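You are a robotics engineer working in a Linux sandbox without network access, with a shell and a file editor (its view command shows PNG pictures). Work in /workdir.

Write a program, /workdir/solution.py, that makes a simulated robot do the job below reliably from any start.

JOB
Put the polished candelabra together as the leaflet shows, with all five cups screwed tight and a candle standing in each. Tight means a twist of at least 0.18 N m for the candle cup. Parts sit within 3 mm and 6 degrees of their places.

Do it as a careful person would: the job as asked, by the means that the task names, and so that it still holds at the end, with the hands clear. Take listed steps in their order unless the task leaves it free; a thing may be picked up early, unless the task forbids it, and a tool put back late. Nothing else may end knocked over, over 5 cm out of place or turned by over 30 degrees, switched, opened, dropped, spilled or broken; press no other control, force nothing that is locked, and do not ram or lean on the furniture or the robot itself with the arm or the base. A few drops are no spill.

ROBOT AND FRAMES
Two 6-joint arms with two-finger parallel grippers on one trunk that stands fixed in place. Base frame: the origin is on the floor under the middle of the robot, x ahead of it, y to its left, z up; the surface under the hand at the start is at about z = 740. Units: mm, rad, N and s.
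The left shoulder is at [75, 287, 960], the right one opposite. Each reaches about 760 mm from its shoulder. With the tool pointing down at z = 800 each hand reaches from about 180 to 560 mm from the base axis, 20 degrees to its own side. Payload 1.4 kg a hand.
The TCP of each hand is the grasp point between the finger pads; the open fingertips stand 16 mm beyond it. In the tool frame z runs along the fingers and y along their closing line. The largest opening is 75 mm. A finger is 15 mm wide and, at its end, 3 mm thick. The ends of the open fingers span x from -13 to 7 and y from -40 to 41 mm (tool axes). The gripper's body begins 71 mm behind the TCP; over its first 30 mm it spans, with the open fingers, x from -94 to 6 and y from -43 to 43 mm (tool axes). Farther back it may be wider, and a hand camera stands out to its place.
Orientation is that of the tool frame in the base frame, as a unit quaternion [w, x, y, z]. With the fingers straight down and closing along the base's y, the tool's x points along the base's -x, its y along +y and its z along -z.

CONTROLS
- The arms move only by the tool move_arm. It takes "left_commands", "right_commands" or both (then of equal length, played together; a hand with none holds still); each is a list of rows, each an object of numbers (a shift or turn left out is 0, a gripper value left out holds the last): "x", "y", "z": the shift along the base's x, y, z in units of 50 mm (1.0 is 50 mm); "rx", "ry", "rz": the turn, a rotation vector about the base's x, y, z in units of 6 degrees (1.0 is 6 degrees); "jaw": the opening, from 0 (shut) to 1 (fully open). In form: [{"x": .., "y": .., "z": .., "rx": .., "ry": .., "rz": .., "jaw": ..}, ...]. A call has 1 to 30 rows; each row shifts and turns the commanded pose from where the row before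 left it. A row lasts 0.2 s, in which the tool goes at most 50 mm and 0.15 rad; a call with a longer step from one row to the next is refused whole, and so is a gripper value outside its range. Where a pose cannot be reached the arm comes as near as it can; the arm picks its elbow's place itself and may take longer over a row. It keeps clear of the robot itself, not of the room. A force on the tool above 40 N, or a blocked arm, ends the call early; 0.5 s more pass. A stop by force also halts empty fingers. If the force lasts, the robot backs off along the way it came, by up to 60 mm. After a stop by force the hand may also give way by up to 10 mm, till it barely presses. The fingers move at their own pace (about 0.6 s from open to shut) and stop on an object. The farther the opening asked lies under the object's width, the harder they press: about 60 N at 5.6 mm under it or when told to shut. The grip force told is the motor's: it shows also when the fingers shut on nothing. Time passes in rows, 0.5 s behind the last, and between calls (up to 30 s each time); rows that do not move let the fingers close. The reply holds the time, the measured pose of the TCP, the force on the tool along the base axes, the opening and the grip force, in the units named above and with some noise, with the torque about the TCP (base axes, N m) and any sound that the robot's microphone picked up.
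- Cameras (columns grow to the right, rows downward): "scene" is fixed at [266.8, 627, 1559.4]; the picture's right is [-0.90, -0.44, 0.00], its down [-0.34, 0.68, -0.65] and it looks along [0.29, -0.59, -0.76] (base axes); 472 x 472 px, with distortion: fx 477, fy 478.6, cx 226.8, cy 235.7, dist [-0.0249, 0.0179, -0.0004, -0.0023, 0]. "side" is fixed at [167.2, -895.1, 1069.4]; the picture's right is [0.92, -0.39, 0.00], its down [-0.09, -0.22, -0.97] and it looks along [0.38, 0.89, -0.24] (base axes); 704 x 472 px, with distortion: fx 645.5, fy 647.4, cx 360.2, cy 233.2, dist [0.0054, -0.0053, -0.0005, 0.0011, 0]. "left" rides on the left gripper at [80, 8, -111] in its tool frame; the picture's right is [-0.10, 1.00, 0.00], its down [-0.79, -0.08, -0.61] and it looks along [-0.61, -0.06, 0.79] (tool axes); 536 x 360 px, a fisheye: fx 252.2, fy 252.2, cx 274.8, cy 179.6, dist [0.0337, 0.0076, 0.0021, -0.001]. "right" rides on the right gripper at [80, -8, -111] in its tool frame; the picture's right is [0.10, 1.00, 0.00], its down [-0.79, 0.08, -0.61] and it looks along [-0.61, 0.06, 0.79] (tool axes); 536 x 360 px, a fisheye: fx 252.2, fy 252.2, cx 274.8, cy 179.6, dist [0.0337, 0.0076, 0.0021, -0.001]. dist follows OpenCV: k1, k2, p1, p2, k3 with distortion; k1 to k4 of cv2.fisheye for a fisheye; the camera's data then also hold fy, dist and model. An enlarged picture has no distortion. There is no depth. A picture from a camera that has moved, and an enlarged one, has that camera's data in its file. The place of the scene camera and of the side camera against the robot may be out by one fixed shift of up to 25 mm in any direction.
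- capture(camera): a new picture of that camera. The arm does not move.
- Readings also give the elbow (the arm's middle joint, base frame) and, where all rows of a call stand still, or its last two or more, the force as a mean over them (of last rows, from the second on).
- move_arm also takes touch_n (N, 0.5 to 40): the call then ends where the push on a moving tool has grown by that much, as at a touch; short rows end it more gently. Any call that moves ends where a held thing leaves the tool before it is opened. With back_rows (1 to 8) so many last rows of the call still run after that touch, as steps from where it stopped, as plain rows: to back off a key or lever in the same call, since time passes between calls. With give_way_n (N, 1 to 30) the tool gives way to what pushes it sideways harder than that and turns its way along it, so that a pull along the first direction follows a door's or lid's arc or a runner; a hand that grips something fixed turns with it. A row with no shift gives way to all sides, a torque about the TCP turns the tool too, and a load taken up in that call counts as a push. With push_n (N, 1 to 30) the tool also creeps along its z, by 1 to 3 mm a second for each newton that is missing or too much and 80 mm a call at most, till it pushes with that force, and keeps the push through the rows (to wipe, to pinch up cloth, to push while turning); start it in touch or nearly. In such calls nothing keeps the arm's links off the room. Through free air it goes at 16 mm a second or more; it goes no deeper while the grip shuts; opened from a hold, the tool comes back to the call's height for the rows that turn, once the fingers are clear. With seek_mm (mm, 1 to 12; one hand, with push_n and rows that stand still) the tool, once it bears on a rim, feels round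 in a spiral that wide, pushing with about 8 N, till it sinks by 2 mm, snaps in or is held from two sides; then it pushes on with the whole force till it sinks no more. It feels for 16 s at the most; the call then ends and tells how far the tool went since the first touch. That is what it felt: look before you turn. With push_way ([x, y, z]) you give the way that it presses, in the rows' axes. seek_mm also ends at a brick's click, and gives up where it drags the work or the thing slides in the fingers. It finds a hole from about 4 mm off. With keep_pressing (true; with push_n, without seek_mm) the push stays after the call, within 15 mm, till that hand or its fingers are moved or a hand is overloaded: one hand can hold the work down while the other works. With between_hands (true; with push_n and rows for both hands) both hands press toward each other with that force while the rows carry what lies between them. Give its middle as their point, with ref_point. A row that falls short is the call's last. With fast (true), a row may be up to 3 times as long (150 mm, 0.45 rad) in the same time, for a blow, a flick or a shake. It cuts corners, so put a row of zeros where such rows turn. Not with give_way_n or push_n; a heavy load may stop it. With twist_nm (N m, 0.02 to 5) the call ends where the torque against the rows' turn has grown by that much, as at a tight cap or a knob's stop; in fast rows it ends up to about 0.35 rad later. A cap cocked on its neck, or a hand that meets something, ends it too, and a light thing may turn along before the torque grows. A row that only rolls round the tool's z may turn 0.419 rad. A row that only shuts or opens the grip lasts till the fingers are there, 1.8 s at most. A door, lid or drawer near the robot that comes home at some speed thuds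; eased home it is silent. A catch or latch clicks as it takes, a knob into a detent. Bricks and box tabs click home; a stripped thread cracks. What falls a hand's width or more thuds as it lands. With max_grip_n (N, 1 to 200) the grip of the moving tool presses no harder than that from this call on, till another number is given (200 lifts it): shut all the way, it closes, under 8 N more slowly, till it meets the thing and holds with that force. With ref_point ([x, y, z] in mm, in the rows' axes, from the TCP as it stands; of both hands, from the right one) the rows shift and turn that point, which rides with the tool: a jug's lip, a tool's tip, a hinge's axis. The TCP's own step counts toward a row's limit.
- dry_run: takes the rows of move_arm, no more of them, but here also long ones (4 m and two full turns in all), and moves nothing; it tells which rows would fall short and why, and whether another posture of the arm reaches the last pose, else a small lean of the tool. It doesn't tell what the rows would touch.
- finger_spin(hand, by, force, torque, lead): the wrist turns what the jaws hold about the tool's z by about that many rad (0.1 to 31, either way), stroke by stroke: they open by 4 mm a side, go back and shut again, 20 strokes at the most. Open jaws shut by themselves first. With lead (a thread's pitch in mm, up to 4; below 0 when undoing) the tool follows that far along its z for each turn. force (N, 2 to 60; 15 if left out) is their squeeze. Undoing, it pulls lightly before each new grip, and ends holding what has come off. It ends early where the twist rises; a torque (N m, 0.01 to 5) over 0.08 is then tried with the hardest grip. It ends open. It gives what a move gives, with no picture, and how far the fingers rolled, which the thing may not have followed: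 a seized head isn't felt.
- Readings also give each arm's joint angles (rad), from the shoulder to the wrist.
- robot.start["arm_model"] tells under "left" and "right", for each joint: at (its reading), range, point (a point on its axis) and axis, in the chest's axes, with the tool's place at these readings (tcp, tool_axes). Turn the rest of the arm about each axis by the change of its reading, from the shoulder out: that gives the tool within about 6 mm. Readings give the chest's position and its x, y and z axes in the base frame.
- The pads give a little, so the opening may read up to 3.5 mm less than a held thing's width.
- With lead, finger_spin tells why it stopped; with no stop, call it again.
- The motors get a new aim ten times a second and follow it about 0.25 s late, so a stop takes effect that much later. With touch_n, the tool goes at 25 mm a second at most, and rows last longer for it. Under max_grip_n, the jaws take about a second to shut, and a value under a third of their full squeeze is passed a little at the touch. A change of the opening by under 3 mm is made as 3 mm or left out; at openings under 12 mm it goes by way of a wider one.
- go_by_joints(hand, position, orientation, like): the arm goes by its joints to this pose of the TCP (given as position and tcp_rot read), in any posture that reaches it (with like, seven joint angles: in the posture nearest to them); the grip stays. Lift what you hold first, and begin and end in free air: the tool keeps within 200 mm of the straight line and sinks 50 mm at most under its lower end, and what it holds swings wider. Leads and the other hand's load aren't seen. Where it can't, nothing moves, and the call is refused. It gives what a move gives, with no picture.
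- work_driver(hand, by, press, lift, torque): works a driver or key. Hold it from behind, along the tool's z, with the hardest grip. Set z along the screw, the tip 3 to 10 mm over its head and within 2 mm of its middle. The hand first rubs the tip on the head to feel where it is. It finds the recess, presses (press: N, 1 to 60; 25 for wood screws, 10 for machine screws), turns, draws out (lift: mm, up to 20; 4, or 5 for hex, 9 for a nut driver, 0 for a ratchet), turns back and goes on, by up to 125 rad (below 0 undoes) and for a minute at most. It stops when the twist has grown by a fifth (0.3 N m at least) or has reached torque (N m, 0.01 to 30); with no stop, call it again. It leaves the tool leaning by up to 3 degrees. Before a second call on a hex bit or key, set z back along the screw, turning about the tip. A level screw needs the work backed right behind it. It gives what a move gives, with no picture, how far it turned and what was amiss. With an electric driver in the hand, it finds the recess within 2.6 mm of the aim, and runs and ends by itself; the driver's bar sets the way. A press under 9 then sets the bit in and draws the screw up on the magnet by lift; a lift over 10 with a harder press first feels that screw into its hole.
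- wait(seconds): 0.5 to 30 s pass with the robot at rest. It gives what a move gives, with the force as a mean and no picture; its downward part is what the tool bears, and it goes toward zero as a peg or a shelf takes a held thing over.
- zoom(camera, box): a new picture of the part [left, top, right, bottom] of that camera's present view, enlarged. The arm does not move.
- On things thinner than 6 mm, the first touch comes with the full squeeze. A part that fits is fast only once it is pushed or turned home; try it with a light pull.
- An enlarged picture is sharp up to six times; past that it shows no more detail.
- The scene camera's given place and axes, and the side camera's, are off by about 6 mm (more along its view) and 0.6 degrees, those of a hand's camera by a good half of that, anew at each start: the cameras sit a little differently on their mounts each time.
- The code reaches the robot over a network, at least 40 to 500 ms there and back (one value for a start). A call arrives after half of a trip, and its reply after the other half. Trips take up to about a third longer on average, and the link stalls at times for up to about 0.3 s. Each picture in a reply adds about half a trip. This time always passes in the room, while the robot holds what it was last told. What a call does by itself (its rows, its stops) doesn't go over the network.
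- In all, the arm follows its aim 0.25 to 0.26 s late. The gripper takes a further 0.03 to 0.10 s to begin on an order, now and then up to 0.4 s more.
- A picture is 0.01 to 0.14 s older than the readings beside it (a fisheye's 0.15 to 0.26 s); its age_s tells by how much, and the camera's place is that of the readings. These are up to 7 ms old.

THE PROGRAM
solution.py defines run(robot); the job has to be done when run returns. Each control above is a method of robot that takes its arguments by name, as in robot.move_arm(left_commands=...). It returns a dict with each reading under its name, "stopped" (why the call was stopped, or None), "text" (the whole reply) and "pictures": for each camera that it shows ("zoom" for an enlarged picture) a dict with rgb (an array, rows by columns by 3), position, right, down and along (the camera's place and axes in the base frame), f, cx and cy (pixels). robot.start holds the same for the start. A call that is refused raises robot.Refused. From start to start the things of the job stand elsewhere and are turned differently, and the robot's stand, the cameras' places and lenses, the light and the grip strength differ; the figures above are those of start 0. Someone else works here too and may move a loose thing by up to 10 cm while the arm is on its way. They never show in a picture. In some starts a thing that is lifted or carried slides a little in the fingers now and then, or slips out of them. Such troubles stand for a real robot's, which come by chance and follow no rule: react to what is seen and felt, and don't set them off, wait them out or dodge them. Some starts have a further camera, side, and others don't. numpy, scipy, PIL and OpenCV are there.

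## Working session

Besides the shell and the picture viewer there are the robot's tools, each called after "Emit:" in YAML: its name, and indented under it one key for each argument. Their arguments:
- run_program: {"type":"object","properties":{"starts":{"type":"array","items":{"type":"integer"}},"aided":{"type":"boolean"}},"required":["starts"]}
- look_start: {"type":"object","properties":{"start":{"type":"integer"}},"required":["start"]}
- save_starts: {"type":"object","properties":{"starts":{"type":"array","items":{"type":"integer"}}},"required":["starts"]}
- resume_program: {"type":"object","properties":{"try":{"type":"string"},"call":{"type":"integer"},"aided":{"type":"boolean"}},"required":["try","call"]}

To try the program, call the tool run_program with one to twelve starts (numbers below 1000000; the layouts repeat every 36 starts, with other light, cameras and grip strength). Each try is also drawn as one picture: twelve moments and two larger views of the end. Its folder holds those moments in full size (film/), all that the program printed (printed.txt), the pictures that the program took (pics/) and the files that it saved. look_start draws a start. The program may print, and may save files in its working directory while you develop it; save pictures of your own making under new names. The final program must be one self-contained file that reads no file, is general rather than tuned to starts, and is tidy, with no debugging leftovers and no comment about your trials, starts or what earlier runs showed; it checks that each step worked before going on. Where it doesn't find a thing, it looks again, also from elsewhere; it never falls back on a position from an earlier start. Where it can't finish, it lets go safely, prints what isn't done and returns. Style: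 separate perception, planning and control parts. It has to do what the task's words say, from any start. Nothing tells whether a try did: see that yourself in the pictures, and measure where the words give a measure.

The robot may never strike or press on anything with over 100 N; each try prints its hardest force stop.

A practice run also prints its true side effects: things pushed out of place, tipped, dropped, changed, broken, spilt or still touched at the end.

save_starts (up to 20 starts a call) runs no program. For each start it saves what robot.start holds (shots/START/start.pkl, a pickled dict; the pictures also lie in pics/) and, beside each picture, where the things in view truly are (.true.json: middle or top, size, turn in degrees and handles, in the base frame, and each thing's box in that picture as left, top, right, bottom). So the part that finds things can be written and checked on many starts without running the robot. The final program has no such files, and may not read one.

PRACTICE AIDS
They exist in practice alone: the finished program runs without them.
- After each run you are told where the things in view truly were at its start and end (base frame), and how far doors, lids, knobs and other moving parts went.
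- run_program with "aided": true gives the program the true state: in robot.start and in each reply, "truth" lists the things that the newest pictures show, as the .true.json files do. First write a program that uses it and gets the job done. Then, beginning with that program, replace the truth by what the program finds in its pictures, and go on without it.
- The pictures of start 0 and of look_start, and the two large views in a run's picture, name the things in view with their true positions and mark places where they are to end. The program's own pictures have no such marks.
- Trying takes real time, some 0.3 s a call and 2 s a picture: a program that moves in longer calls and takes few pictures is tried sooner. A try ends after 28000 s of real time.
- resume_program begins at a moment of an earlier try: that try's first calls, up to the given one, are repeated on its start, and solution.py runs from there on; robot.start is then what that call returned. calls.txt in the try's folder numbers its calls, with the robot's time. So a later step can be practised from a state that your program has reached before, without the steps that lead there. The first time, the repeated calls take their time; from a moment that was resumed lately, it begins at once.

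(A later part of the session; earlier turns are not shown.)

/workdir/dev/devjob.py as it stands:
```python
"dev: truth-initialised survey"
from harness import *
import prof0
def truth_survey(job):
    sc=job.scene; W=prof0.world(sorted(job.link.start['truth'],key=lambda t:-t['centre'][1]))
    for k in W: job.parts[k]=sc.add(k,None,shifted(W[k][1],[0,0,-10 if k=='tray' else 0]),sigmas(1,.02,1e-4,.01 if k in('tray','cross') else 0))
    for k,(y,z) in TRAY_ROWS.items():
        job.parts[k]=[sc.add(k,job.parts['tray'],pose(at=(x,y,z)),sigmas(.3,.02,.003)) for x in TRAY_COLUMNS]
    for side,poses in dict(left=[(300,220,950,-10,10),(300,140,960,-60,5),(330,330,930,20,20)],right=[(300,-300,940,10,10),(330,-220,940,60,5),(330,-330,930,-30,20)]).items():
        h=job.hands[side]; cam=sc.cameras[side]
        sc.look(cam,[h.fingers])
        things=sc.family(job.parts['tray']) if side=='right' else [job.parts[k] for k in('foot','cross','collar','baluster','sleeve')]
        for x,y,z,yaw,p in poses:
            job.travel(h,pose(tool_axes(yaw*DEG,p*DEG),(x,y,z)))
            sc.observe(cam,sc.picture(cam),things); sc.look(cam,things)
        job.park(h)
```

View /tmp/ov.png

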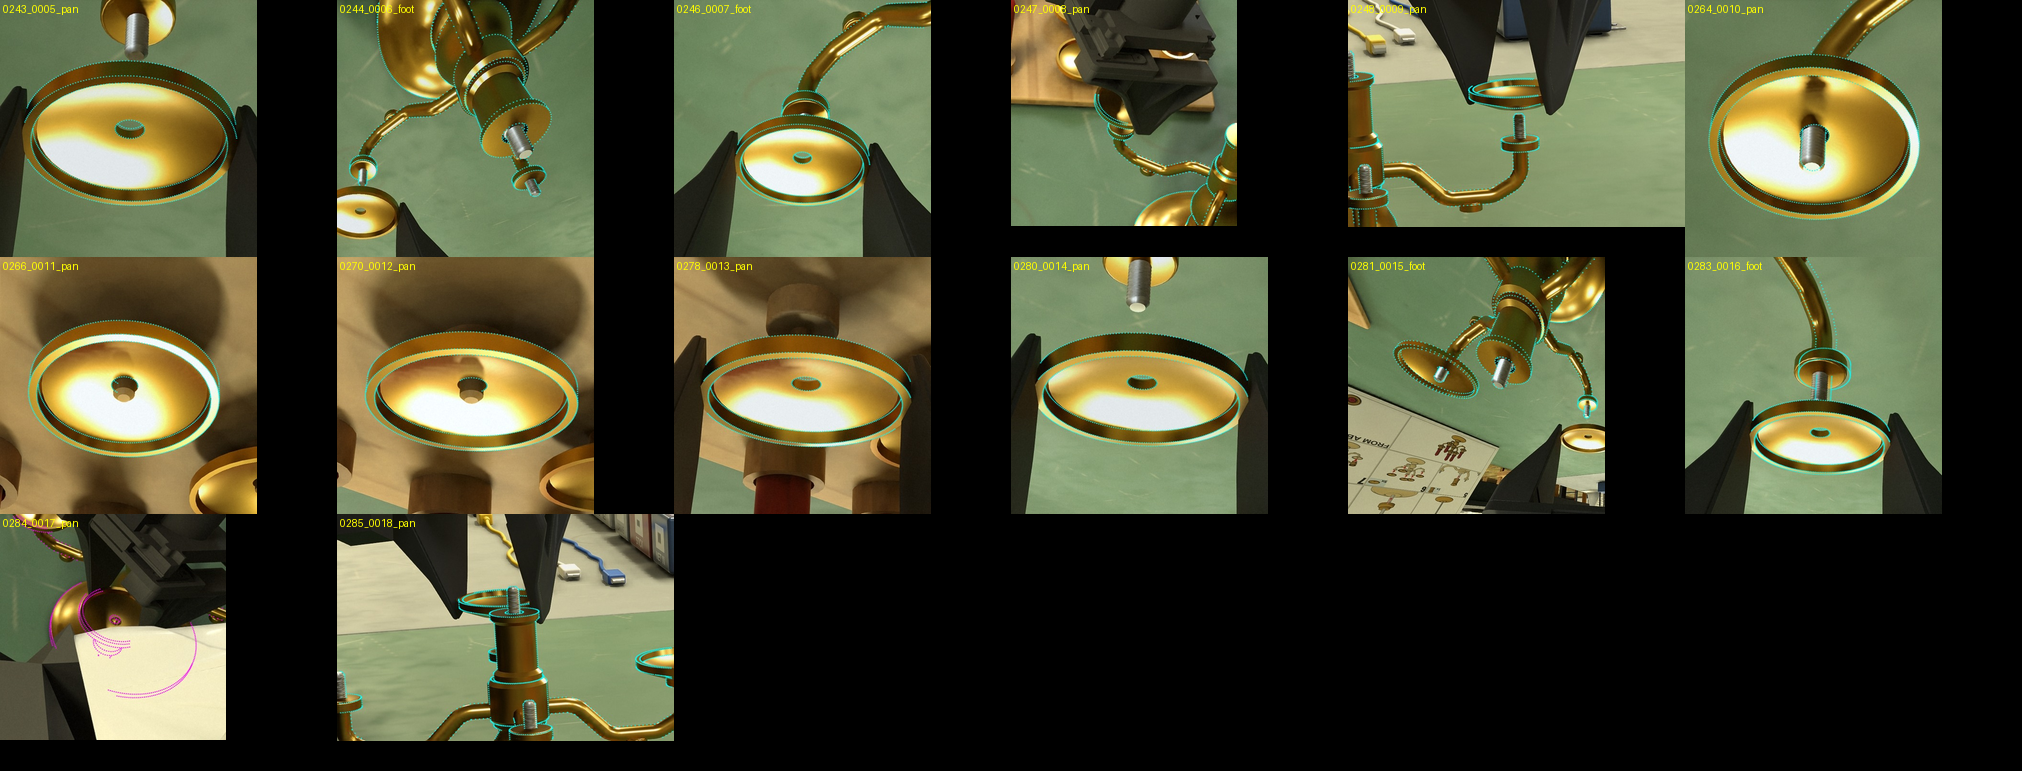

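```bash
cd /workdir && ls dev dev/src && wc -l dev/src/* && cat solution.py
```

```text
dev:
__pycache__
ba.pkl
base.py
build.py
core.py
devjob.py
harness.py
ov.py
prof0.py
servo.py
src
vis.py

dev/src:
a_geometry.py
b_shapes.py
c_perception.py
d_planning.py
e_control.py
f_job.py
  119 dev/src/a_geometry.py
  233 dev/src/b_shapes.py
  644 dev/src/c_perception.py
  229 dev/src/d_planning.py
  101 dev/src/e_control.py
  245 dev/src/f_job.py
 1571 total
import sys; sys.path.insert(0,'/workdir/dev')
from devjob import *
def run(robot):
    quiet()
    job=restore(robot,'011_start0','pans')
    try:
        bearer,place=job.seats()[0]
        hand,thing,stack,yaw=job.bring('cup',bearer,place+PAN_FLOOR*UP,10.5)
        checkpoint(job,job.link,'over')
        def show(tag): print(tag,to_local(bearer.world(),thing.at())-place-PAN_FLOOR*UP, np.degrees(thing.axis()[:2]), 'yaw %.0f'%np.degrees(tool_yaw(hand.pose())),hand.value("wrist_force"),hand.value('torque'),hand.value('width'))
        for k in range(7):
            stop = hand.send([np.r_[0, 0, -1.2, 0, 0, 0]], touch_n=10); show('down')
        checkpoint(job,job.link,'on')
        for k in range(8):
            T=turned_about(hand.pose(),thing.at(),-0.25*UP)
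            hand.move(shifted(T,-0.1*UP),twist_nm=0.3); show('turn')
        for camera in job.scene.fixed: job.scene.picture(camera,thing.cloud(),12)
    finally: dump()
```

```bash
cd /workdir && cat dev/src/a_geometry.py dev/src/b_shapes.py
```

```text
"""Puts the candelabra together: collar, baluster, arm cross, sleeve, pans, cups, candles.

Units are mm, rad, N and s. A pose is a 4 x 4 matrix. The file has five parts: geometry,
shapes, perception, planning and control; run() at its end goes through the leaflet's steps.
"""
import cv2
import numpy as np
from scipy.linalg import block_diag
from scipy.spatial import ConvexHull, cKDTree
from scipy.spatial.transform import Rotation

# ======================================================================================
# Geometry
# ======================================================================================

UP = np.array([0.0, 0.0, 1.0])
DEG = np.pi / 180


def unit(v):
    v = np.asarray(v, float)
    return v / (np.linalg.norm(v, axis=-1, keepdims=True) + 1e-12)


def skew(v):
    return np.array([[0, -v[2], v[1]], [v[2], 0, -v[0]], [-v[1], v[0], 0]])


def turn(vector):
    """Rotation matrix of a rotation vector."""
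    return cv2.Rodrigues(np.array(vector, float))[0]


def turn_vector(R):
    """Rotation vector of a rotation matrix."""
    v = np.array([R[2, 1] - R[1, 2], R[0, 2] - R[2, 0], R[1, 0] - R[0, 1]]) / 2
    sine, cosine = np.linalg.norm(v), (np.trace(R) - 1) / 2
    if cosine < -0.99:
        return Rotation.from_matrix(R).as_rotvec()
    return v * np.arctan2(sine, cosine) / sine if sine > 1e-12 else v


def turn_onto(a, b):
    """The least rotation that takes direction a to direction b."""
    axis = np.cross(a, b)
    if np.linalg.norm(axis) < 1e-9:
        axis = np.cross(a, [0.6, 0.8, 0.0])
    return turn(unit(axis) * angle_between(a, b))


def angle_between(a, b):
    return np.arctan2(np.linalg.norm(np.cross(a, b)), np.dot(a, b))


def pose(R=np.eye(3), at=(0, 0, 0)):
    T = np.eye(4)
    T[:3, :3], T[:3, 3] = R, at
    return T


def inverse(T):
    return pose(T[:3, :3].T, -T[:3, :3].T @ T[:3, 3])


def to_world(T, points):
    return np.asarray(points, float) @ T[:3, :3].T + T[:3, 3]


def to_local(T, points):
    return (np.asarray(points, float) - T[:3, 3]) @ T[:3, :3]


def shifted(T, by):
    return pose(T[:3, :3], T[:3, 3] + by)


def twisted(T, twist):
    """T shifted by twist[:3] and turned about its own origin by twist[3:]."""
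    return pose(turn(twist[3:]) @ T[:3, :3], T[:3, 3] + twist[:3])


def turned_about(T, point, vector):
    R = turn(vector)
    return pose(R @ T[:3, :3], point + R @ (T[:3, 3] - point))


def twist_between(A, B):
    return np.r_[B[:3, 3] - A[:3, 3], turn_vector(B[:3, :3] @ A[:3, :3].T)]


def lever(offset):
    """Maps a twist about one point to the twist about a point that lies offset from it."""
    M = np.eye(6)
    M[:3, 3:] = -skew(offset)
    return M


def heading(v):
    return np.arctan2(v[1], v[0])


def flat(angle):
    """The level unit vector with this heading."""
    return np.array([np.cos(angle), np.sin(angle), 0.0])


def wrap(angle, period=2 * np.pi):
    return (angle + period / 2) % period - period / 2


def tool_axes(yaw, pitch):
    """Fingers down, leaning away from the hand's camera by pitch, then turned about z by yaw."""
    return turn(yaw * UP) @ turn([0, -pitch, 0]) @ np.diag([-1.0, 1.0, -1.0])


def tool_yaw(T):
    return heading(np.cross(T[:3, 1], UP))


# ======================================================================================
# Shapes: each solid gives its outline, what it hides, and points on its surface
# ======================================================================================

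class Lathe:
    """A turned solid. The profile (r, z) runs out along the bottom, up, and in over the top."""

    def __init__(self, profile, at=(0, 0, 0), creases=()):
        self.corner = np.array(profile, float)
        self.at = np.array(at, float)
        self.creases = creases
        self.side = np.roll(self.corner, -1, 0) - self.corner
        self.length = np.linalg.norm(self.side, axis=1)
        self.normal = np.c_[self.side[:, 1], -self.side[:, 0]] / self.length[:, None]
        before = np.roll(self.normal, 1, 0)
        self.convex = before[:, 0] * self.normal[:, 1] > before[:, 1] * self.normal[:, 0]
        rings = []
        for corner, side, length in zip(self.corner, self.side, self.length):
            for r, z in corner + np.arange(0, 1, 5 / length)[:, None] * side:
                a = np.linspace(0, 2 * np.pi, int(r * 1.3) + 3, endpoint=False)
                rings.append(np.c_[r * np.cos(a), r * np.sin(a), np.full(len(a), z)])
        self.cloud = np.vstack(rings) + self.at

    def outline(self, eye, step):
        eye = eye - self.at
        far, facing = np.hypot(eye[0], eye[1]) + 1e-9, heading(eye)
        points, tangents = [], []
        for k, (r, z) in enumerate(self.corner):
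            if r > 0:
                count = max(10, int(2 * np.pi * r / step))
                a = (np.arange(count) + 0.5) * 2 * np.pi / count
                below, above = (self.normal[[k - 1, k], :1] * (far * np.cos(a) - r)
                                + self.normal[[k - 1, k], 1:] * (eye[2] - z) > 0)
                rim = (below != above) & self.convex[k]
                a = a[rim | (below & above & (k in self.creases))] + facing
                points.append(np.c_[r * np.cos(a), r * np.sin(a), np.full(len(a), z)])
                tangents.append(np.c_[-np.sin(a), np.cos(a), 0 * a])
            out, up = self.normal[k]
            cosine = (r - up * (eye[2] - z) / out) / far if out > 0.05 else 1
            count = int(round(self.length[k] / step))
            if abs(cosine) < 1 and count:
                share = (np.arange(count)[:, None] + 0.5) / count
                for a in (facing + np.arccos(cosine), facing - np.arccos(cosine)):
                    line = self.side[k, 0] * flat(a) + self.side[k, 1] * UP
                    points.append(r * flat(a) + z * UP + share * line)
                    tangents.append(np.tile(unit(line), (count, 1)))
        return np.vstack(points) + self.at, np.vstack(tangents)

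    def hides(self, points, ray, far):
        """Whether each ray crosses one of the profile's cones on its way to the eye."""
        p = points - self.at
        out, up = self.normal.T
        level = (self.corner * self.normal).sum(1) - 0.05
        u, w = level - up * p[:, 2:], -up * ray[:, 2:]
        a = out ** 2 * (ray[:, :2] ** 2).sum(1)[:, None] - w * w + 1e-12
        b = out ** 2 * (p[:, :2] * ray[:, :2]).sum(1)[:, None] - u * w
        c = out ** 2 * (p[:, :2] ** 2).sum(1)[:, None] - u * u
        root = np.sqrt(np.maximum(b * b - a * c, 0)) * (np.abs(out) > 1e-6)
        crossed = np.zeros(a.shape, bool)
        for t in ((root - b) / a, (-root - b) / a):
            r = np.hypot(p[:, :1] + t * ray[:, :1], p[:, 1:2] + t * ray[:, 1:2])
            z = p[:, 2:] + t * ray[:, 2:]
            share = ((r - self.corner[:, 0]) * self.side[:, 0]
                     + (z - self.corner[:, 1]) * self.side[:, 1]) / self.length ** 2
            crossed |= ((t > 0.4) & (t < far[:, None]) & (share >= 0) & (share <= 1)
                        & (np.abs(out * r + up * z - level) < 1e-3))
        return crossed.any(1)


class Tube:
    """A round bar along a path; with no radius, a bare edge."""

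    def __init__(self, path, radius):
        self.path, self.radius = np.array(path, float), radius
        self.axis, along = self.walk(3.0)
        side = unit(np.cross(along, [0.3, 0.5, 0.8]))
        self.cloud = np.vstack([self.axis + radius * sign * way for sign in (1, -1)
                                for way in (side, np.cross(along, side))])

    def walk(self, step):
        points, tangents = [], []
        for a, b in zip(self.path, self.path[1:]):
            count = max(1, int(round(np.linalg.norm(b - a) / step)))
            points.append(a + (np.arange(count)[:, None] + 0.5) / count * (b - a))
            tangents.append(np.tile(unit(b - a), (count, 1)))
        return np.vstack(points), np.vstack(tangents)

    def outline(self, eye, step):
        if not self.radius:
            return self.walk(step)
        points, tangents = self.walk(2 * step)
        side = unit(np.cross(tangents, points - eye)) * self.radius
        return np.vstack([points + side, points - side]), np.vstack([tangents, tangents])

    def hides(self, points, ray, far):
        gap = self.axis - points[:, None]
        t = (gap * ray[:, None]).sum(2)
        return ((t > 0) & ((gap ** 2).sum(2) - t * t < (0.93 * self.radius) ** 2)).any(1)


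class Block:
    """The convex hull of some corners. It has no outline of its own."""

    def __init__(self, corners):
        self.cloud = np.array(corners, float)
        self.planes = np.unique(ConvexHull(self.cloud).equations.round(6), axis=0)

    def outline(self, eye, step):
        return np.zeros((0, 3)), np.zeros((0, 3))

    def distance(self, points):
        return (points @ self.planes[:, :3].T + self.planes[:, 3]).max(1)

    def hides(self, points, ray, far):
        height = points @ self.planes[:, :3].T + self.planes[:, 3] - 0.8
        rate = ray @ self.planes[:, :3].T + 1e-12
        t = -height / rate
        enter = np.where(rate < 0, t, -np.inf).max(1)
        leave = np.where(rate > 0, t, np.inf).min(1)
        return np.maximum(enter, 0) < np.minimum(leave, far)


class Shape:
    """Solids that make up one rigid thing."""

    def __init__(self, *solids):
        self.solids = solids
        self.cloud = np.vstack([s.cloud for s in solids])
        self.centre, self.radius = self.ball(self.cloud)
        self.balls = [self.ball(s.cloud) for s in solids]

    @staticmethod
    def ball(cloud):
        centre = (cloud.min(0) + cloud.max(0)) / 2
        return centre, np.linalg.norm(cloud - centre, axis=1).max() + 2

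    def outline(self, eye, step):
        parts = [s.outline(eye, step) for s in self.solids]
        return np.vstack([p for p, _ in parts]), np.vstack([t for _, t in parts])

    def hides(self, points, eye):
        far = np.linalg.norm(eye - points, axis=1)
        ray = (eye - points) / far[:, None]
        hidden = np.zeros(len(points), bool)
        for solid, (centre, radius) in zip(self.solids, self.balls):
            gap = centre - points
            near = ((gap ** 2).sum(1) - (gap * ray).sum(1) ** 2 < radius ** 2) & ~hidden
            if near.any():
                hidden[near] = solid.hides(points[near], ray[near], far[near])
        return hidden


def box(xs, ys, zs):
    return [(x, y, z) for x in xs for y in ys for z in zs]


TABLE = 740.0
ROD_TOP = 153.0
ARM_RADIUS, ARM_SEAT, ARM_STUD_TOP = 85.0, 36.0, 49.5
HUB_BOTTOM, HUB_TOP = 19.0, 41.0
PAN_FLOOR, CUP_FLOOR, CUP_RIM = 3.0, 14.0, 36.0
TRAY_TOP, TRAY_HALF = 10.0, (165.0, 110.0)
TRAY_COLUMNS = (-130.0, -65.0, 0.0, 65.0, 130.0)
TRAY_ROWS = {"cup": (-75.0, TRAY_TOP), "pan": (0.0, TRAY_TOP + 8), "candle": (75.0, TRAY_TOP)}


def cross_shape():
    solids = [Lathe([(4.3, 19), (14.4, 19), (14.4, 38.5), (13, 40.7), (4.3, 40.7)], creases=(3, 4))]
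    bar = [(15, 24.5), (24.7, 24.5), (29.7, 22.5), (45, 6.6), (69.4, 6.3), (81.3, 12.6),
           (84.9, 18.7), (85, 30)]
    seat = [(0, 31.3), (9.7, 31.3), (9.7, 36), (2.8, 36), (2.8, 48), (1.85, 49.5), (0, 49.5)]
    for way in map(flat, np.arange(4) * np.pi / 2):
        solids.append(Lathe(seat, ARM_RADIUS * way, creases=(2,)))
        solids.append(Tube([r * way + z * UP for r, z in bar], 4.0))
    return Shape(*solids)


def tray_shape():
    x, y = TRAY_HALF
    solids = [Tube([(-x, -y, TRAY_TOP), (x, -y, TRAY_TOP), (x, y, TRAY_TOP), (-x, y, TRAY_TOP),
                    (-x, -y, TRAY_TOP)], 0)]
    for column in TRAY_COLUMNS:
        solids.append(Lathe([(11.75, 0), (15.9, 0), (15.9, 14), (11.75, 14)],
                            (column, 75, TRAY_TOP), creases=(2, 3)))
        solids.append(Lathe([(0, 0), (9, 0), (9, 8), (2.9, 8), (2.9, 13), (1.9, 14.2), (0, 14.2)],
                            (column, 0, TRAY_TOP)))
    return Shape(*solids)


SHAPES = {
    "foot": Shape(Lathe([(0, 0), (55.7, 0), (55.7, 4.8), (50, 8.1), (35, 13.6), (22.2, 18.2),
                         (18.8, 22.1), (3.95, 22.1), (3.95, 138.6), (2.9, 138.6), (2.9, 151.7),
                         (1.85, 153.1), (0, 153.1)], creases=(2, 6))),
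    "collar": Shape(Lathe([(4.4, 0), (17.95, 0), (17.95, 8.8), (16.75, 10.7), (12.9, 14.1),
                           (12.5, 20), (4.4, 20)], creases=(0, 1, 5, 6))),
    "baluster": Shape(Lathe([(4.4, 0), (12, 0), (17, 4.5), (20, 11), (20.5, 15.5), (19, 22),
                             (15.5, 28.5), (11, 35.5), (10, 38), (13, 40), (13, 42), (4.4, 42)],
                            creases=(0, 1, 10, 11))),
    "sleeve": Shape(Lathe([(4.4, 0), (12, 0), (12, 3), (10, 5), (10, 29), (12, 31), (12, 34),
                           (4.4, 34)], creases=(0, 1, 6, 7))),
    "cross": cross_shape(),
    "pan": Shape(Lathe([(3.45, 0), (8.6, 0), (24.47, 5), (24.47, 9), (22.37, 9), (22.37, 5.5),
                        (9, 3), (3.45, 3)], creases=(0, 3, 4, 5, 7))),
    "cup": Shape(Lathe([(3, 0), (10.4, 0), (10.4, 2.9), (8.7, 5.6), (9.2, 8.8), (13.45, 13),
                        (13.45, 32), (15, 34), (15, 36), (12.23, 36), (11.6, 32.4), (11.6, 14),
                        (0, 14), (0, 10), (3, 10)], creases=(0, 1, 8, 9))),
    "candle": Shape(Lathe([(0, 0), (10.55, 0), (10.55, 76.2), (8.9, 81.1), (3.1, 86), (0, 86)])),
    "tray": tray_shape(),
}

# The gripper, in the tool frame. A finger's sections are (z, least x, thickness).
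FULL_OPEN = 75.0
FINGER_SECTIONS = [(16, -5.5, 3), (-12, -31, 7.5), (-38, -62, 19), (-47, -97, 22), (-62, -97, 23)]
FINGER_EDGES = [[(7.9, 0.9, 13.6), (8, 2.6, 5.8), (8, 4.3, -4.3), (8.1, 6.3, -15.8),
                 (8.2, 12.2, -30.5), (8.3, 18.1, -44.5)],
                [(5.9, 0, 13.8), (-4.3, 0, 13.7), (-9.7, 0, 8.7), (-20.5, 0, -4.8),
                 (-32.6, 0.9, -18.2), (-40.6, 1.3, -27.7)]]
OPEN_FINGERS = Shape(*[Tube((np.array(edge) + [0, FULL_OPEN / 2, 0]) * [1, side, 1], 0)
                       for edge in FINGER_EDGES for side in (1, -1)])
FINGER_BLOCKS = {side: [Block([(x, side * y, z) for z, back, thick in pair
                               for x in (7, back) for y in (0, thick)])
                        for pair in zip(FINGER_SECTIONS, FINGER_SECTIONS[1:])]
                 for side in (1, -1)}
PALM_BLOCKS = [Block(box((-95, 6), (-46, 46), (-62, -86))),
               Block([(-44 + 36 * np.cos(a), 36 * np.sin(a), z)
                      for a in np.arange(8) * np.pi / 4 for z in (-86, -270)])]
CAMERA_BLOCKS = [Block(box((-10, 75), (-11, 11), (-119, -129))),
                 Block([(x, y, z) for y in (-22, 22)
                        for x, z in ((71, -121), (91, -104), (108, -125), (87, -142))])]
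FINGER_SHAPES = {side: Shape(*blocks) for side, blocks in FINGER_BLOCKS.items()}
PALM_SHAPE, CAMERA_SHAPE = Shape(*PALM_BLOCKS), Shape(*CAMERA_BLOCKS)
```

```bash
cd /workdir && sed -n 1,330p dev/src/c_perception.py
```

```text
# ======================================================================================
# Perception: cameras, edges, and one joint estimate of where everything is
# ======================================================================================

class View:
    """One picture and its lens. Its pose is set from the estimate, not from the readings."""

    def __init__(self, picture):
        self.rgb = picture["rgb"]
        self.size = np.array(self.rgb.shape[1::-1])
        self.focal = np.array([picture["f"], picture.get("fy", picture["f"])], float)
        self.middle = np.array([picture["cx"], picture["cy"]], float)
        self.model, self.dist = picture.get("model"), picture.get("dist")
        axes = np.array([picture["right"], picture["down"], picture["along"]]).T
        self.pose = pose(Rotation.from_matrix(axes).as_matrix(), picture["position"])
        self.cache = {}

    def project(self, points):
        local = to_local(self.pose, np.atleast_2d(points))
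        k = self.dist
        if self.model == "fisheye":
            r = np.hypot(local[:, 0], local[:, 1]) + 1e-9
            a = np.arctan2(r, local[:, 2])
            xy = local[:, :2] * (a * np.polyval([k[3], k[2], k[1], k[0], 1], a * a) / r)[:, None]
        else:
            xy = local[:, :2] / np.maximum(local[:, 2:], 1.0)
            if self.model:
                x, y = xy.T
                r2 = x * x + y * y
                xy = (xy * np.polyval([k[4], k[1], k[0], 1], r2)[:, None]
                      + np.c_[2 * k[2] * x * y + k[3] * (r2 + 2 * x * x),
                              2 * k[3] * x * y + k[2] * (r2 + 2 * y * y)])
        return xy * self.focal + self.middle

    def shows(self, pixels, border=3):
        return ((pixels >= border) & (pixels < self.size - 1 - border)).all(1)

    def scale_at(self, point):
        """Pixels per mm."""
        return self.focal[0] / np.linalg.norm(point - self.pose[:3, 3])

    def motion(self, points):
        """Pixels per mm of shift along each base axis: points x 2 x 3."""
        here = self.project(points)
        return np.stack([(self.project(points + 0.05 * e) - here) / 0.05 for e in np.eye(3)], 2)

    def tones(self, blur, shrink=1):
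        """The picture with its highlights compressed."""
        if (blur, shrink) not in self.cache:
            image = np.sqrt(self.rgb.astype(np.float32) + 8)
            if shrink > 1:
                image = cv2.resize(image, None, fx=1 / shrink, fy=1 / shrink,
                                   interpolation=cv2.INTER_AREA)
            self.cache[blur, shrink] = cv2.GaussianBlur(image, (0, 0), blur)
        return self.cache[blur, shrink]

    def edges_along(self, pixels, normals, reach):
        """The clearest edges on each normal: their offsets in pixels, and strengths from 0 to 1."""
        blur = 1.0 if reach < 12 else 1.5
        step = blur / 2
        offsets = np.arange(-reach - 2 * step, reach + 2.1 * step, step)
        lines = []
        for aside in (-1.5, 0, 1.5):
            start = pixels + aside * blur * normals[:, ::-1] * [-1, 1]
            at = (start[:, None] + offsets[:, None] * normals[:, None]).astype(np.float32)
            lines.append(cv2.remap(self.tones(blur), at[..., 0], at[..., 1], cv2.INTER_CUBIC,
                                   borderMode=cv2.BORDER_REPLICATE))
        mean = sum(lines) / 3
        slope = np.linalg.norm(mean[:, 2:] - mean[:, :-2], axis=2)
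        askew = np.linalg.norm(lines[2] - lines[0], axis=2)[:, 2:-2] / 3
        before, here, after = slope[:, :-2], slope[:, 1:-1], slope[:, 2:]
        peak = (here > before) & (here >= after)
        where = offsets[2:-2] + np.where(peak, step / 2 * (before - after)
                                         / np.minimum(before - 2 * here + after, -1e-9), 0)
        strength = saturate(here - 1.5 * askew) * peak
        best = np.argsort(-strength, axis=1)[:, :max(3, int(reach / 4))]
        return np.take_along_axis(where, best, 1), np.take_along_axis(strength, best, 1)

    def edge_maps(self, shrink):
        """For eight directions, how much each pixel stands out as an edge of that direction."""
        if shrink not in self.cache:
            image = self.tones(0.8, shrink)
            gx, gy = cv2.Sobel(image, -1, 1, 0) / 8, cv2.Sobel(image, -1, 0, 1) / 8
            sizes = [np.linalg.norm(gx * c + gy * s, axis=2).astype(np.float32)
                     for c, s, _ in map(flat, np.arange(8) * np.pi / 8)]
            maps = [saturate(sizes[k] - 1.5 * sizes[k - 4]) for k in range(8)]
            self.cache[shrink] = np.array([m - 0.7 * cv2.GaussianBlur(m, (0, 0), 5) for m in maps])
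        return self.cache[shrink]

    def best_shifts(self, pixels, normals, reach, shrink):
        """The few shifts in the picture that lay an outline best on its edges."""
        r = int(np.ceil(reach / shrink))
        maps = np.pad(self.edge_maps(shrink), ((0, 0), (r + 1, r + 1), (r + 1, r + 1)))
        cells = np.round((pixels + 0.5) / shrink + 0.5).astype(int)
        ways = np.round(np.arctan2(normals[:, 1], normals[:, 0]) * 8 / np.pi).astype(int) % 8
        score = np.zeros((2 * r + 1, 2 * r + 1), np.float32)
        for (x, y), way in zip(cells, ways):
            score += maps[way, y:y + 2 * r + 1, x:x + 2 * r + 1]
        peaks = np.argwhere((score >= cv2.dilate(score, np.ones((5, 5))))
                            & (score >= score.max() - 0.25 * abs(score.max())))
        peaks = peaks[np.argsort(-score[tuple(peaks.T)])[:3]]
        return (peaks[:, ::-1] - r) * shrink


class Search:
    """Scores the places of a grid on the table as places of a thing in one picture."""

    STEP = 3.0

    def __init__(self, view, screens, low, high):
        self.view = view
        xs, ys = (np.arange(a, b, self.STEP) for a, b in zip(low, high))
        self.grid = np.stack(np.meshgrid(xs, ys, [TABLE], indexing="ij"), -1)[:, :, 0]
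        self.shrink = int(np.clip(view.scale_at(self.grid.mean((0, 1))) * self.STEP / 2, 1, 5))
        self.open = self.uncovered(screens)
        self.edges = self.open * [cv2.dilate(edges, np.ones((3, 3)))
                                  for edges in view.edge_maps(self.shrink)]
        red, green, blue = np.log(view.tones(0.8, self.shrink)).transpose(2, 0, 1) * 2
        warm, reddish = (tint - self.table_tint(tint) for tint in (red - blue, red - green))
        self.wax = np.clip((reddish - 0.7) / 0.4, 0, 1) * self.open
        self.alien = (2 * np.clip(np.maximum(warm / 0.4, reddish / 0.2) - 0.4, 0, 1) - 1) * self.open

    def uncovered(self, screens):
        """1 where no known thing shows in the picture, else 0."""
        view = self.view
        image = np.ones(view.tones(0.8, self.shrink).shape[:2], np.float32)
        for shape, T in screens:
            for solid in shape.solids:
                points = to_world(T, solid.cloud)
                if to_local(view.pose, points)[:, 2].min() > 1:
                    pixels = np.clip(view.project(points) / self.shrink, -4000, 4000).astype(np.int32)
                    if isinstance(solid, Block):
                        cv2.fillConvexPoly(image, cv2.convexHull(pixels), 0)
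                    else:
                        size = int(3 * view.scale_at(points[0]) / self.shrink) + 1
                        for pixel in pixels.tolist():
                            cv2.circle(image, pixel, size, 0, -1)
        return image

    def table_tint(self, tint):
        """The table is the least warm of what covers much of the grid."""
        values = self.read(np.where(self.open > 0, tint, np.nan), self.grid[::3, ::3], np.nan)
        return np.nanpercentile(values, 25) if np.isfinite(values).any() else 0.0

    def read(self, image, points, outside=0.0, ways=None):
        pixels = self.view.project(points.reshape(-1, 3))
        shown = self.view.shows(pixels, 3 + self.shrink)
        x, y = (pixels * shown[:, None] / self.shrink + 0.5 / self.shrink).astype(int).T.reshape(
            2, *points.shape[:-1])
        return np.where(shown.reshape(x.shape), image[y, x] if ways is None else image[ways, y, x],
                        outside)

    def evidence(self, kind, T):
        """For each place: the outline lies on edges, and the body stands out from the table."""
        shape, places = SHAPES[kind], self.grid.reshape(-1, 3)
        body = to_world(T, some(shape.cloud, 41))
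        colour = 2 * self.wax if kind == "candle" else self.alien
        likely = np.flatnonzero(self.read(colour, body[::5] + places[:, None]).mean(1) > -0.2 + 0.5 * (kind != "cross"))
        patches = np.unique(places[likely, :2] // 60, axis=0, return_inverse=True)[1].ravel()
        score = np.zeros(len(places), np.float32)
        for patch in np.unique(patches):
            members = likely[patches == patch]
            at, middle = places[members, None], places[members].mean(0)
            eye = to_local(shifted(T, middle), self.view.pose[:3, 3])
            points, tangents = shape.outline(eye, shape.radius / 10)
            shown = some(np.flatnonzero(~shape.hides(points, eye)), 80)
            points, tangents = points[shown], tangents[shown]
            aside = 4 * unit(np.cross(tangents, points - eye))
            ring = np.vstack([points + aside, points - aside])
            ring = ring[~shape.hides(ring + 200 * unit(ring - eye), eye)]
            along = np.einsum("nij,nj->ni", self.view.motion(to_world(T, points) + middle),
                              tangents @ T[:3, :3].T)
            ways = np.round(np.arctan2(along[:, 0], -along[:, 1]) * 8 / np.pi).astype(int) % 8
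            score[members] = (0.5 * self.read(self.edges, to_world(T, points) + at, ways=ways).mean(1)
                              + 0.3 * self.read(colour, body + at).mean(1)
                              - 0.3 * self.read(colour, to_world(T, ring) + at).mean(1))
        return score.reshape(self.grid.shape[:2])

    def peaks(self, maps, poses, count):
        """The best few poses, no two at the same place; each map belongs to one of the poses."""
        best, which = np.max(maps, axis=0), np.argmax(maps, axis=0)
        tops = np.argwhere((best >= cv2.dilate(best, np.ones((9, 9)))) & (best > 0.3))
        tops = tops[np.argsort(-best[tuple(tops.T)])[:count]]
        return [(best[i, j], shifted(poses[which[i, j]], self.grid[i, j])) for i, j in tops]

    def standing(self, kind, level=0.0, count=3):
        yaws = np.arange(0, 90, 5) * DEG if kind == "cross" else [0.0]
        poses = [pose(turn(yaw * UP), level * UP) for yaw in yaws]
        return self.peaks([self.evidence(kind, T) for T in poses], poses, count)

    def tray(self, count=2):
        """The tray is a board that stands out from the table, with a row of candles."""
        board = self.read(self.alien, self.grid + TRAY_TOP * UP).astype(np.float32)
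        candles = cv2.dilate(self.evidence("candle", pose(at=TRAY_TOP * UP)), np.ones((3, 3)))
        rim = np.array([(x, y) for x in np.linspace(-1, 1, 7) for y in np.linspace(-1, 1, 5)
                        if max(abs(x), abs(y)) == 1])
        probes = ([(board, 0.3 / len(rim), at) for at in rim * (np.array(TRAY_HALF) - 9)]
                  + [(board, -0.3 / len(rim), at) for at in rim * (np.array(TRAY_HALF) + 9)]
                  + [(candles, 0.1, (column, TRAY_ROWS["candle"][0])) for column in TRAY_COLUMNS])
        poses = [pose(turn(yaw * UP)) for yaw in np.arange(0, 360, 2) * DEG]
        maps = [sum(weight * cv2.warpAffine(image, np.c_[np.eye(2), (T[:2, :2] @ at)[::-1] / -self.STEP],
                                            image.shape[::-1]) for image, weight, at in probes)
                for T in poses]
        return self.peaks(maps, poses, count)


def some(items, count):
    """At most so many of the items, evenly spread."""
    return items[np.linspace(0, len(items) - 1, min(len(items), count)).astype(int)]


def saturate(slope):
    squared = np.maximum(slope, 0) ** 2
    return squared / (squared + 0.04)


class Belief:
    """The covariance of the errors of all frames (an extended Kalman filter)."""

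    def __init__(self):
        self.cov = np.zeros((0, 0))
        self.frames = []

    def add(self, frame, sigma):
        index = np.arange(len(sigma)) + len(self.cov)
        self.cov = block_diag(self.cov, np.diag(np.square(sigma)))
        self.frames.append(frame)
        return index

    def fade(self, index, keep, sigma):
        """Keep a share of these errors and add new ones of size sigma."""
        self.cov[index] *= keep
        self.cov[:, index] *= keep
        self.cov[index, index] += np.square(sigma)

    def replace(self, index, J):
        """These errors become J @ (all errors)."""
        rows = J @ self.cov
        block = rows @ J.T
        self.cov[index], self.cov[:, index] = rows, rows.T
        self.cov[np.ix_(index, index)] = block

    def measure(self, J, miss, sigma):
        """Learn that J @ (all errors) is miss, give or take sigma."""
        gain = self.cov @ J / (J @ self.cov @ J + sigma ** 2)
        self.cov -= np.outer(gain, J @ self.cov)
        self.correct(gain * miss)

    def correct(self, errors):
        for frame in self.frames:
            frame.nudge(errors[frame.index])


def sigmas(across, along, tilt, yaw=0.0):
    return np.array([across, across, along, tilt, tilt, yaw])


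class Frame:
    """An uncertain pose, given in its parent's frame (None: the room)."""

    def __init__(self, belief, parent, local, sigma):
        self.belief, self.parent, self.local = belief, parent, local
        self.index = belief.add(self, sigma)

    def world(self):
        return self.parent.world() @ self.local if self.parent else self.local

    def at(self):
        return self.world()[:3, 3]

    def axis(self):
        return self.world()[:3, 2]

    def jacobian(self, point):
        """How all errors shift and turn this frame, as a twist about a point."""
        if self.parent:
            J, axes = self.parent.jacobian(point), self.parent.world()[:3, :3]
        else:
            J, axes = np.zeros((6, len(self.belief.cov))), np.eye(3)
        J[:, self.index] += lever(point - self.at()) @ block_diag(axes, axes)
        return J

    def nudge(self, errors):
        self.local = twisted(self.local, errors)

    def attach(self, parent, local, sigma):
        self.parent, self.local = parent, local
        self.belief.fade(self.index, 0.0, sigma)

    def hand_over(self, parent):
        """Stay in place, as sure as before, but from now on ride with another frame."""
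        T, J = self.world(), self.jacobian(self.at())
        if parent:
            axes = parent.world()[:3, :3].T
            J = block_diag(axes, axes) @ (J - parent.jacobian(self.at()))
            T = inverse(parent.world()) @ T
        self.belief.replace(self.index, J)
        self.parent, self.local = parent, T

    def loosen(self, sigma):
        self.belief.fade(self.index, 1.0, sigma)

    def set_offset(self, k, value, sigma):
        """Something has pushed the frame to this coordinate along its parent's axis k."""
        self.local[k, 3] = value
        self.belief.fade(self.index[k:k + 1], 0.0, sigma)


class Thing(Frame):
    def __init__(self, belief, kind, parent, local, sigma, shape=None):
        super().__init__(belief, parent, local, sigma)
        self.kind, self.shape = kind, shape or SHAPES[kind]

    def cloud(self):
        return to_world(self.world(), self.shape.cloud)

    def centre(self):
        return to_world(self.world(), self.shape.centre)


class ToolFrame:
    """Where a hand truly is: its reading, plus joint offsets, sag, and the arm's footing.

    What those leave unexplained is a last, small twist that fades as the hand travels.
    """

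    SIGMA = np.array([0.012, 0.012, 0.012, 0.05, 0.035, 0.04, 10, 7, 5, 0.012, 0.012,
                      0.008, 0.008, 0.01])
    REST = np.array([0.45, 0.45, 0.35, 0.0018, 0.0018, 0.0018])
```

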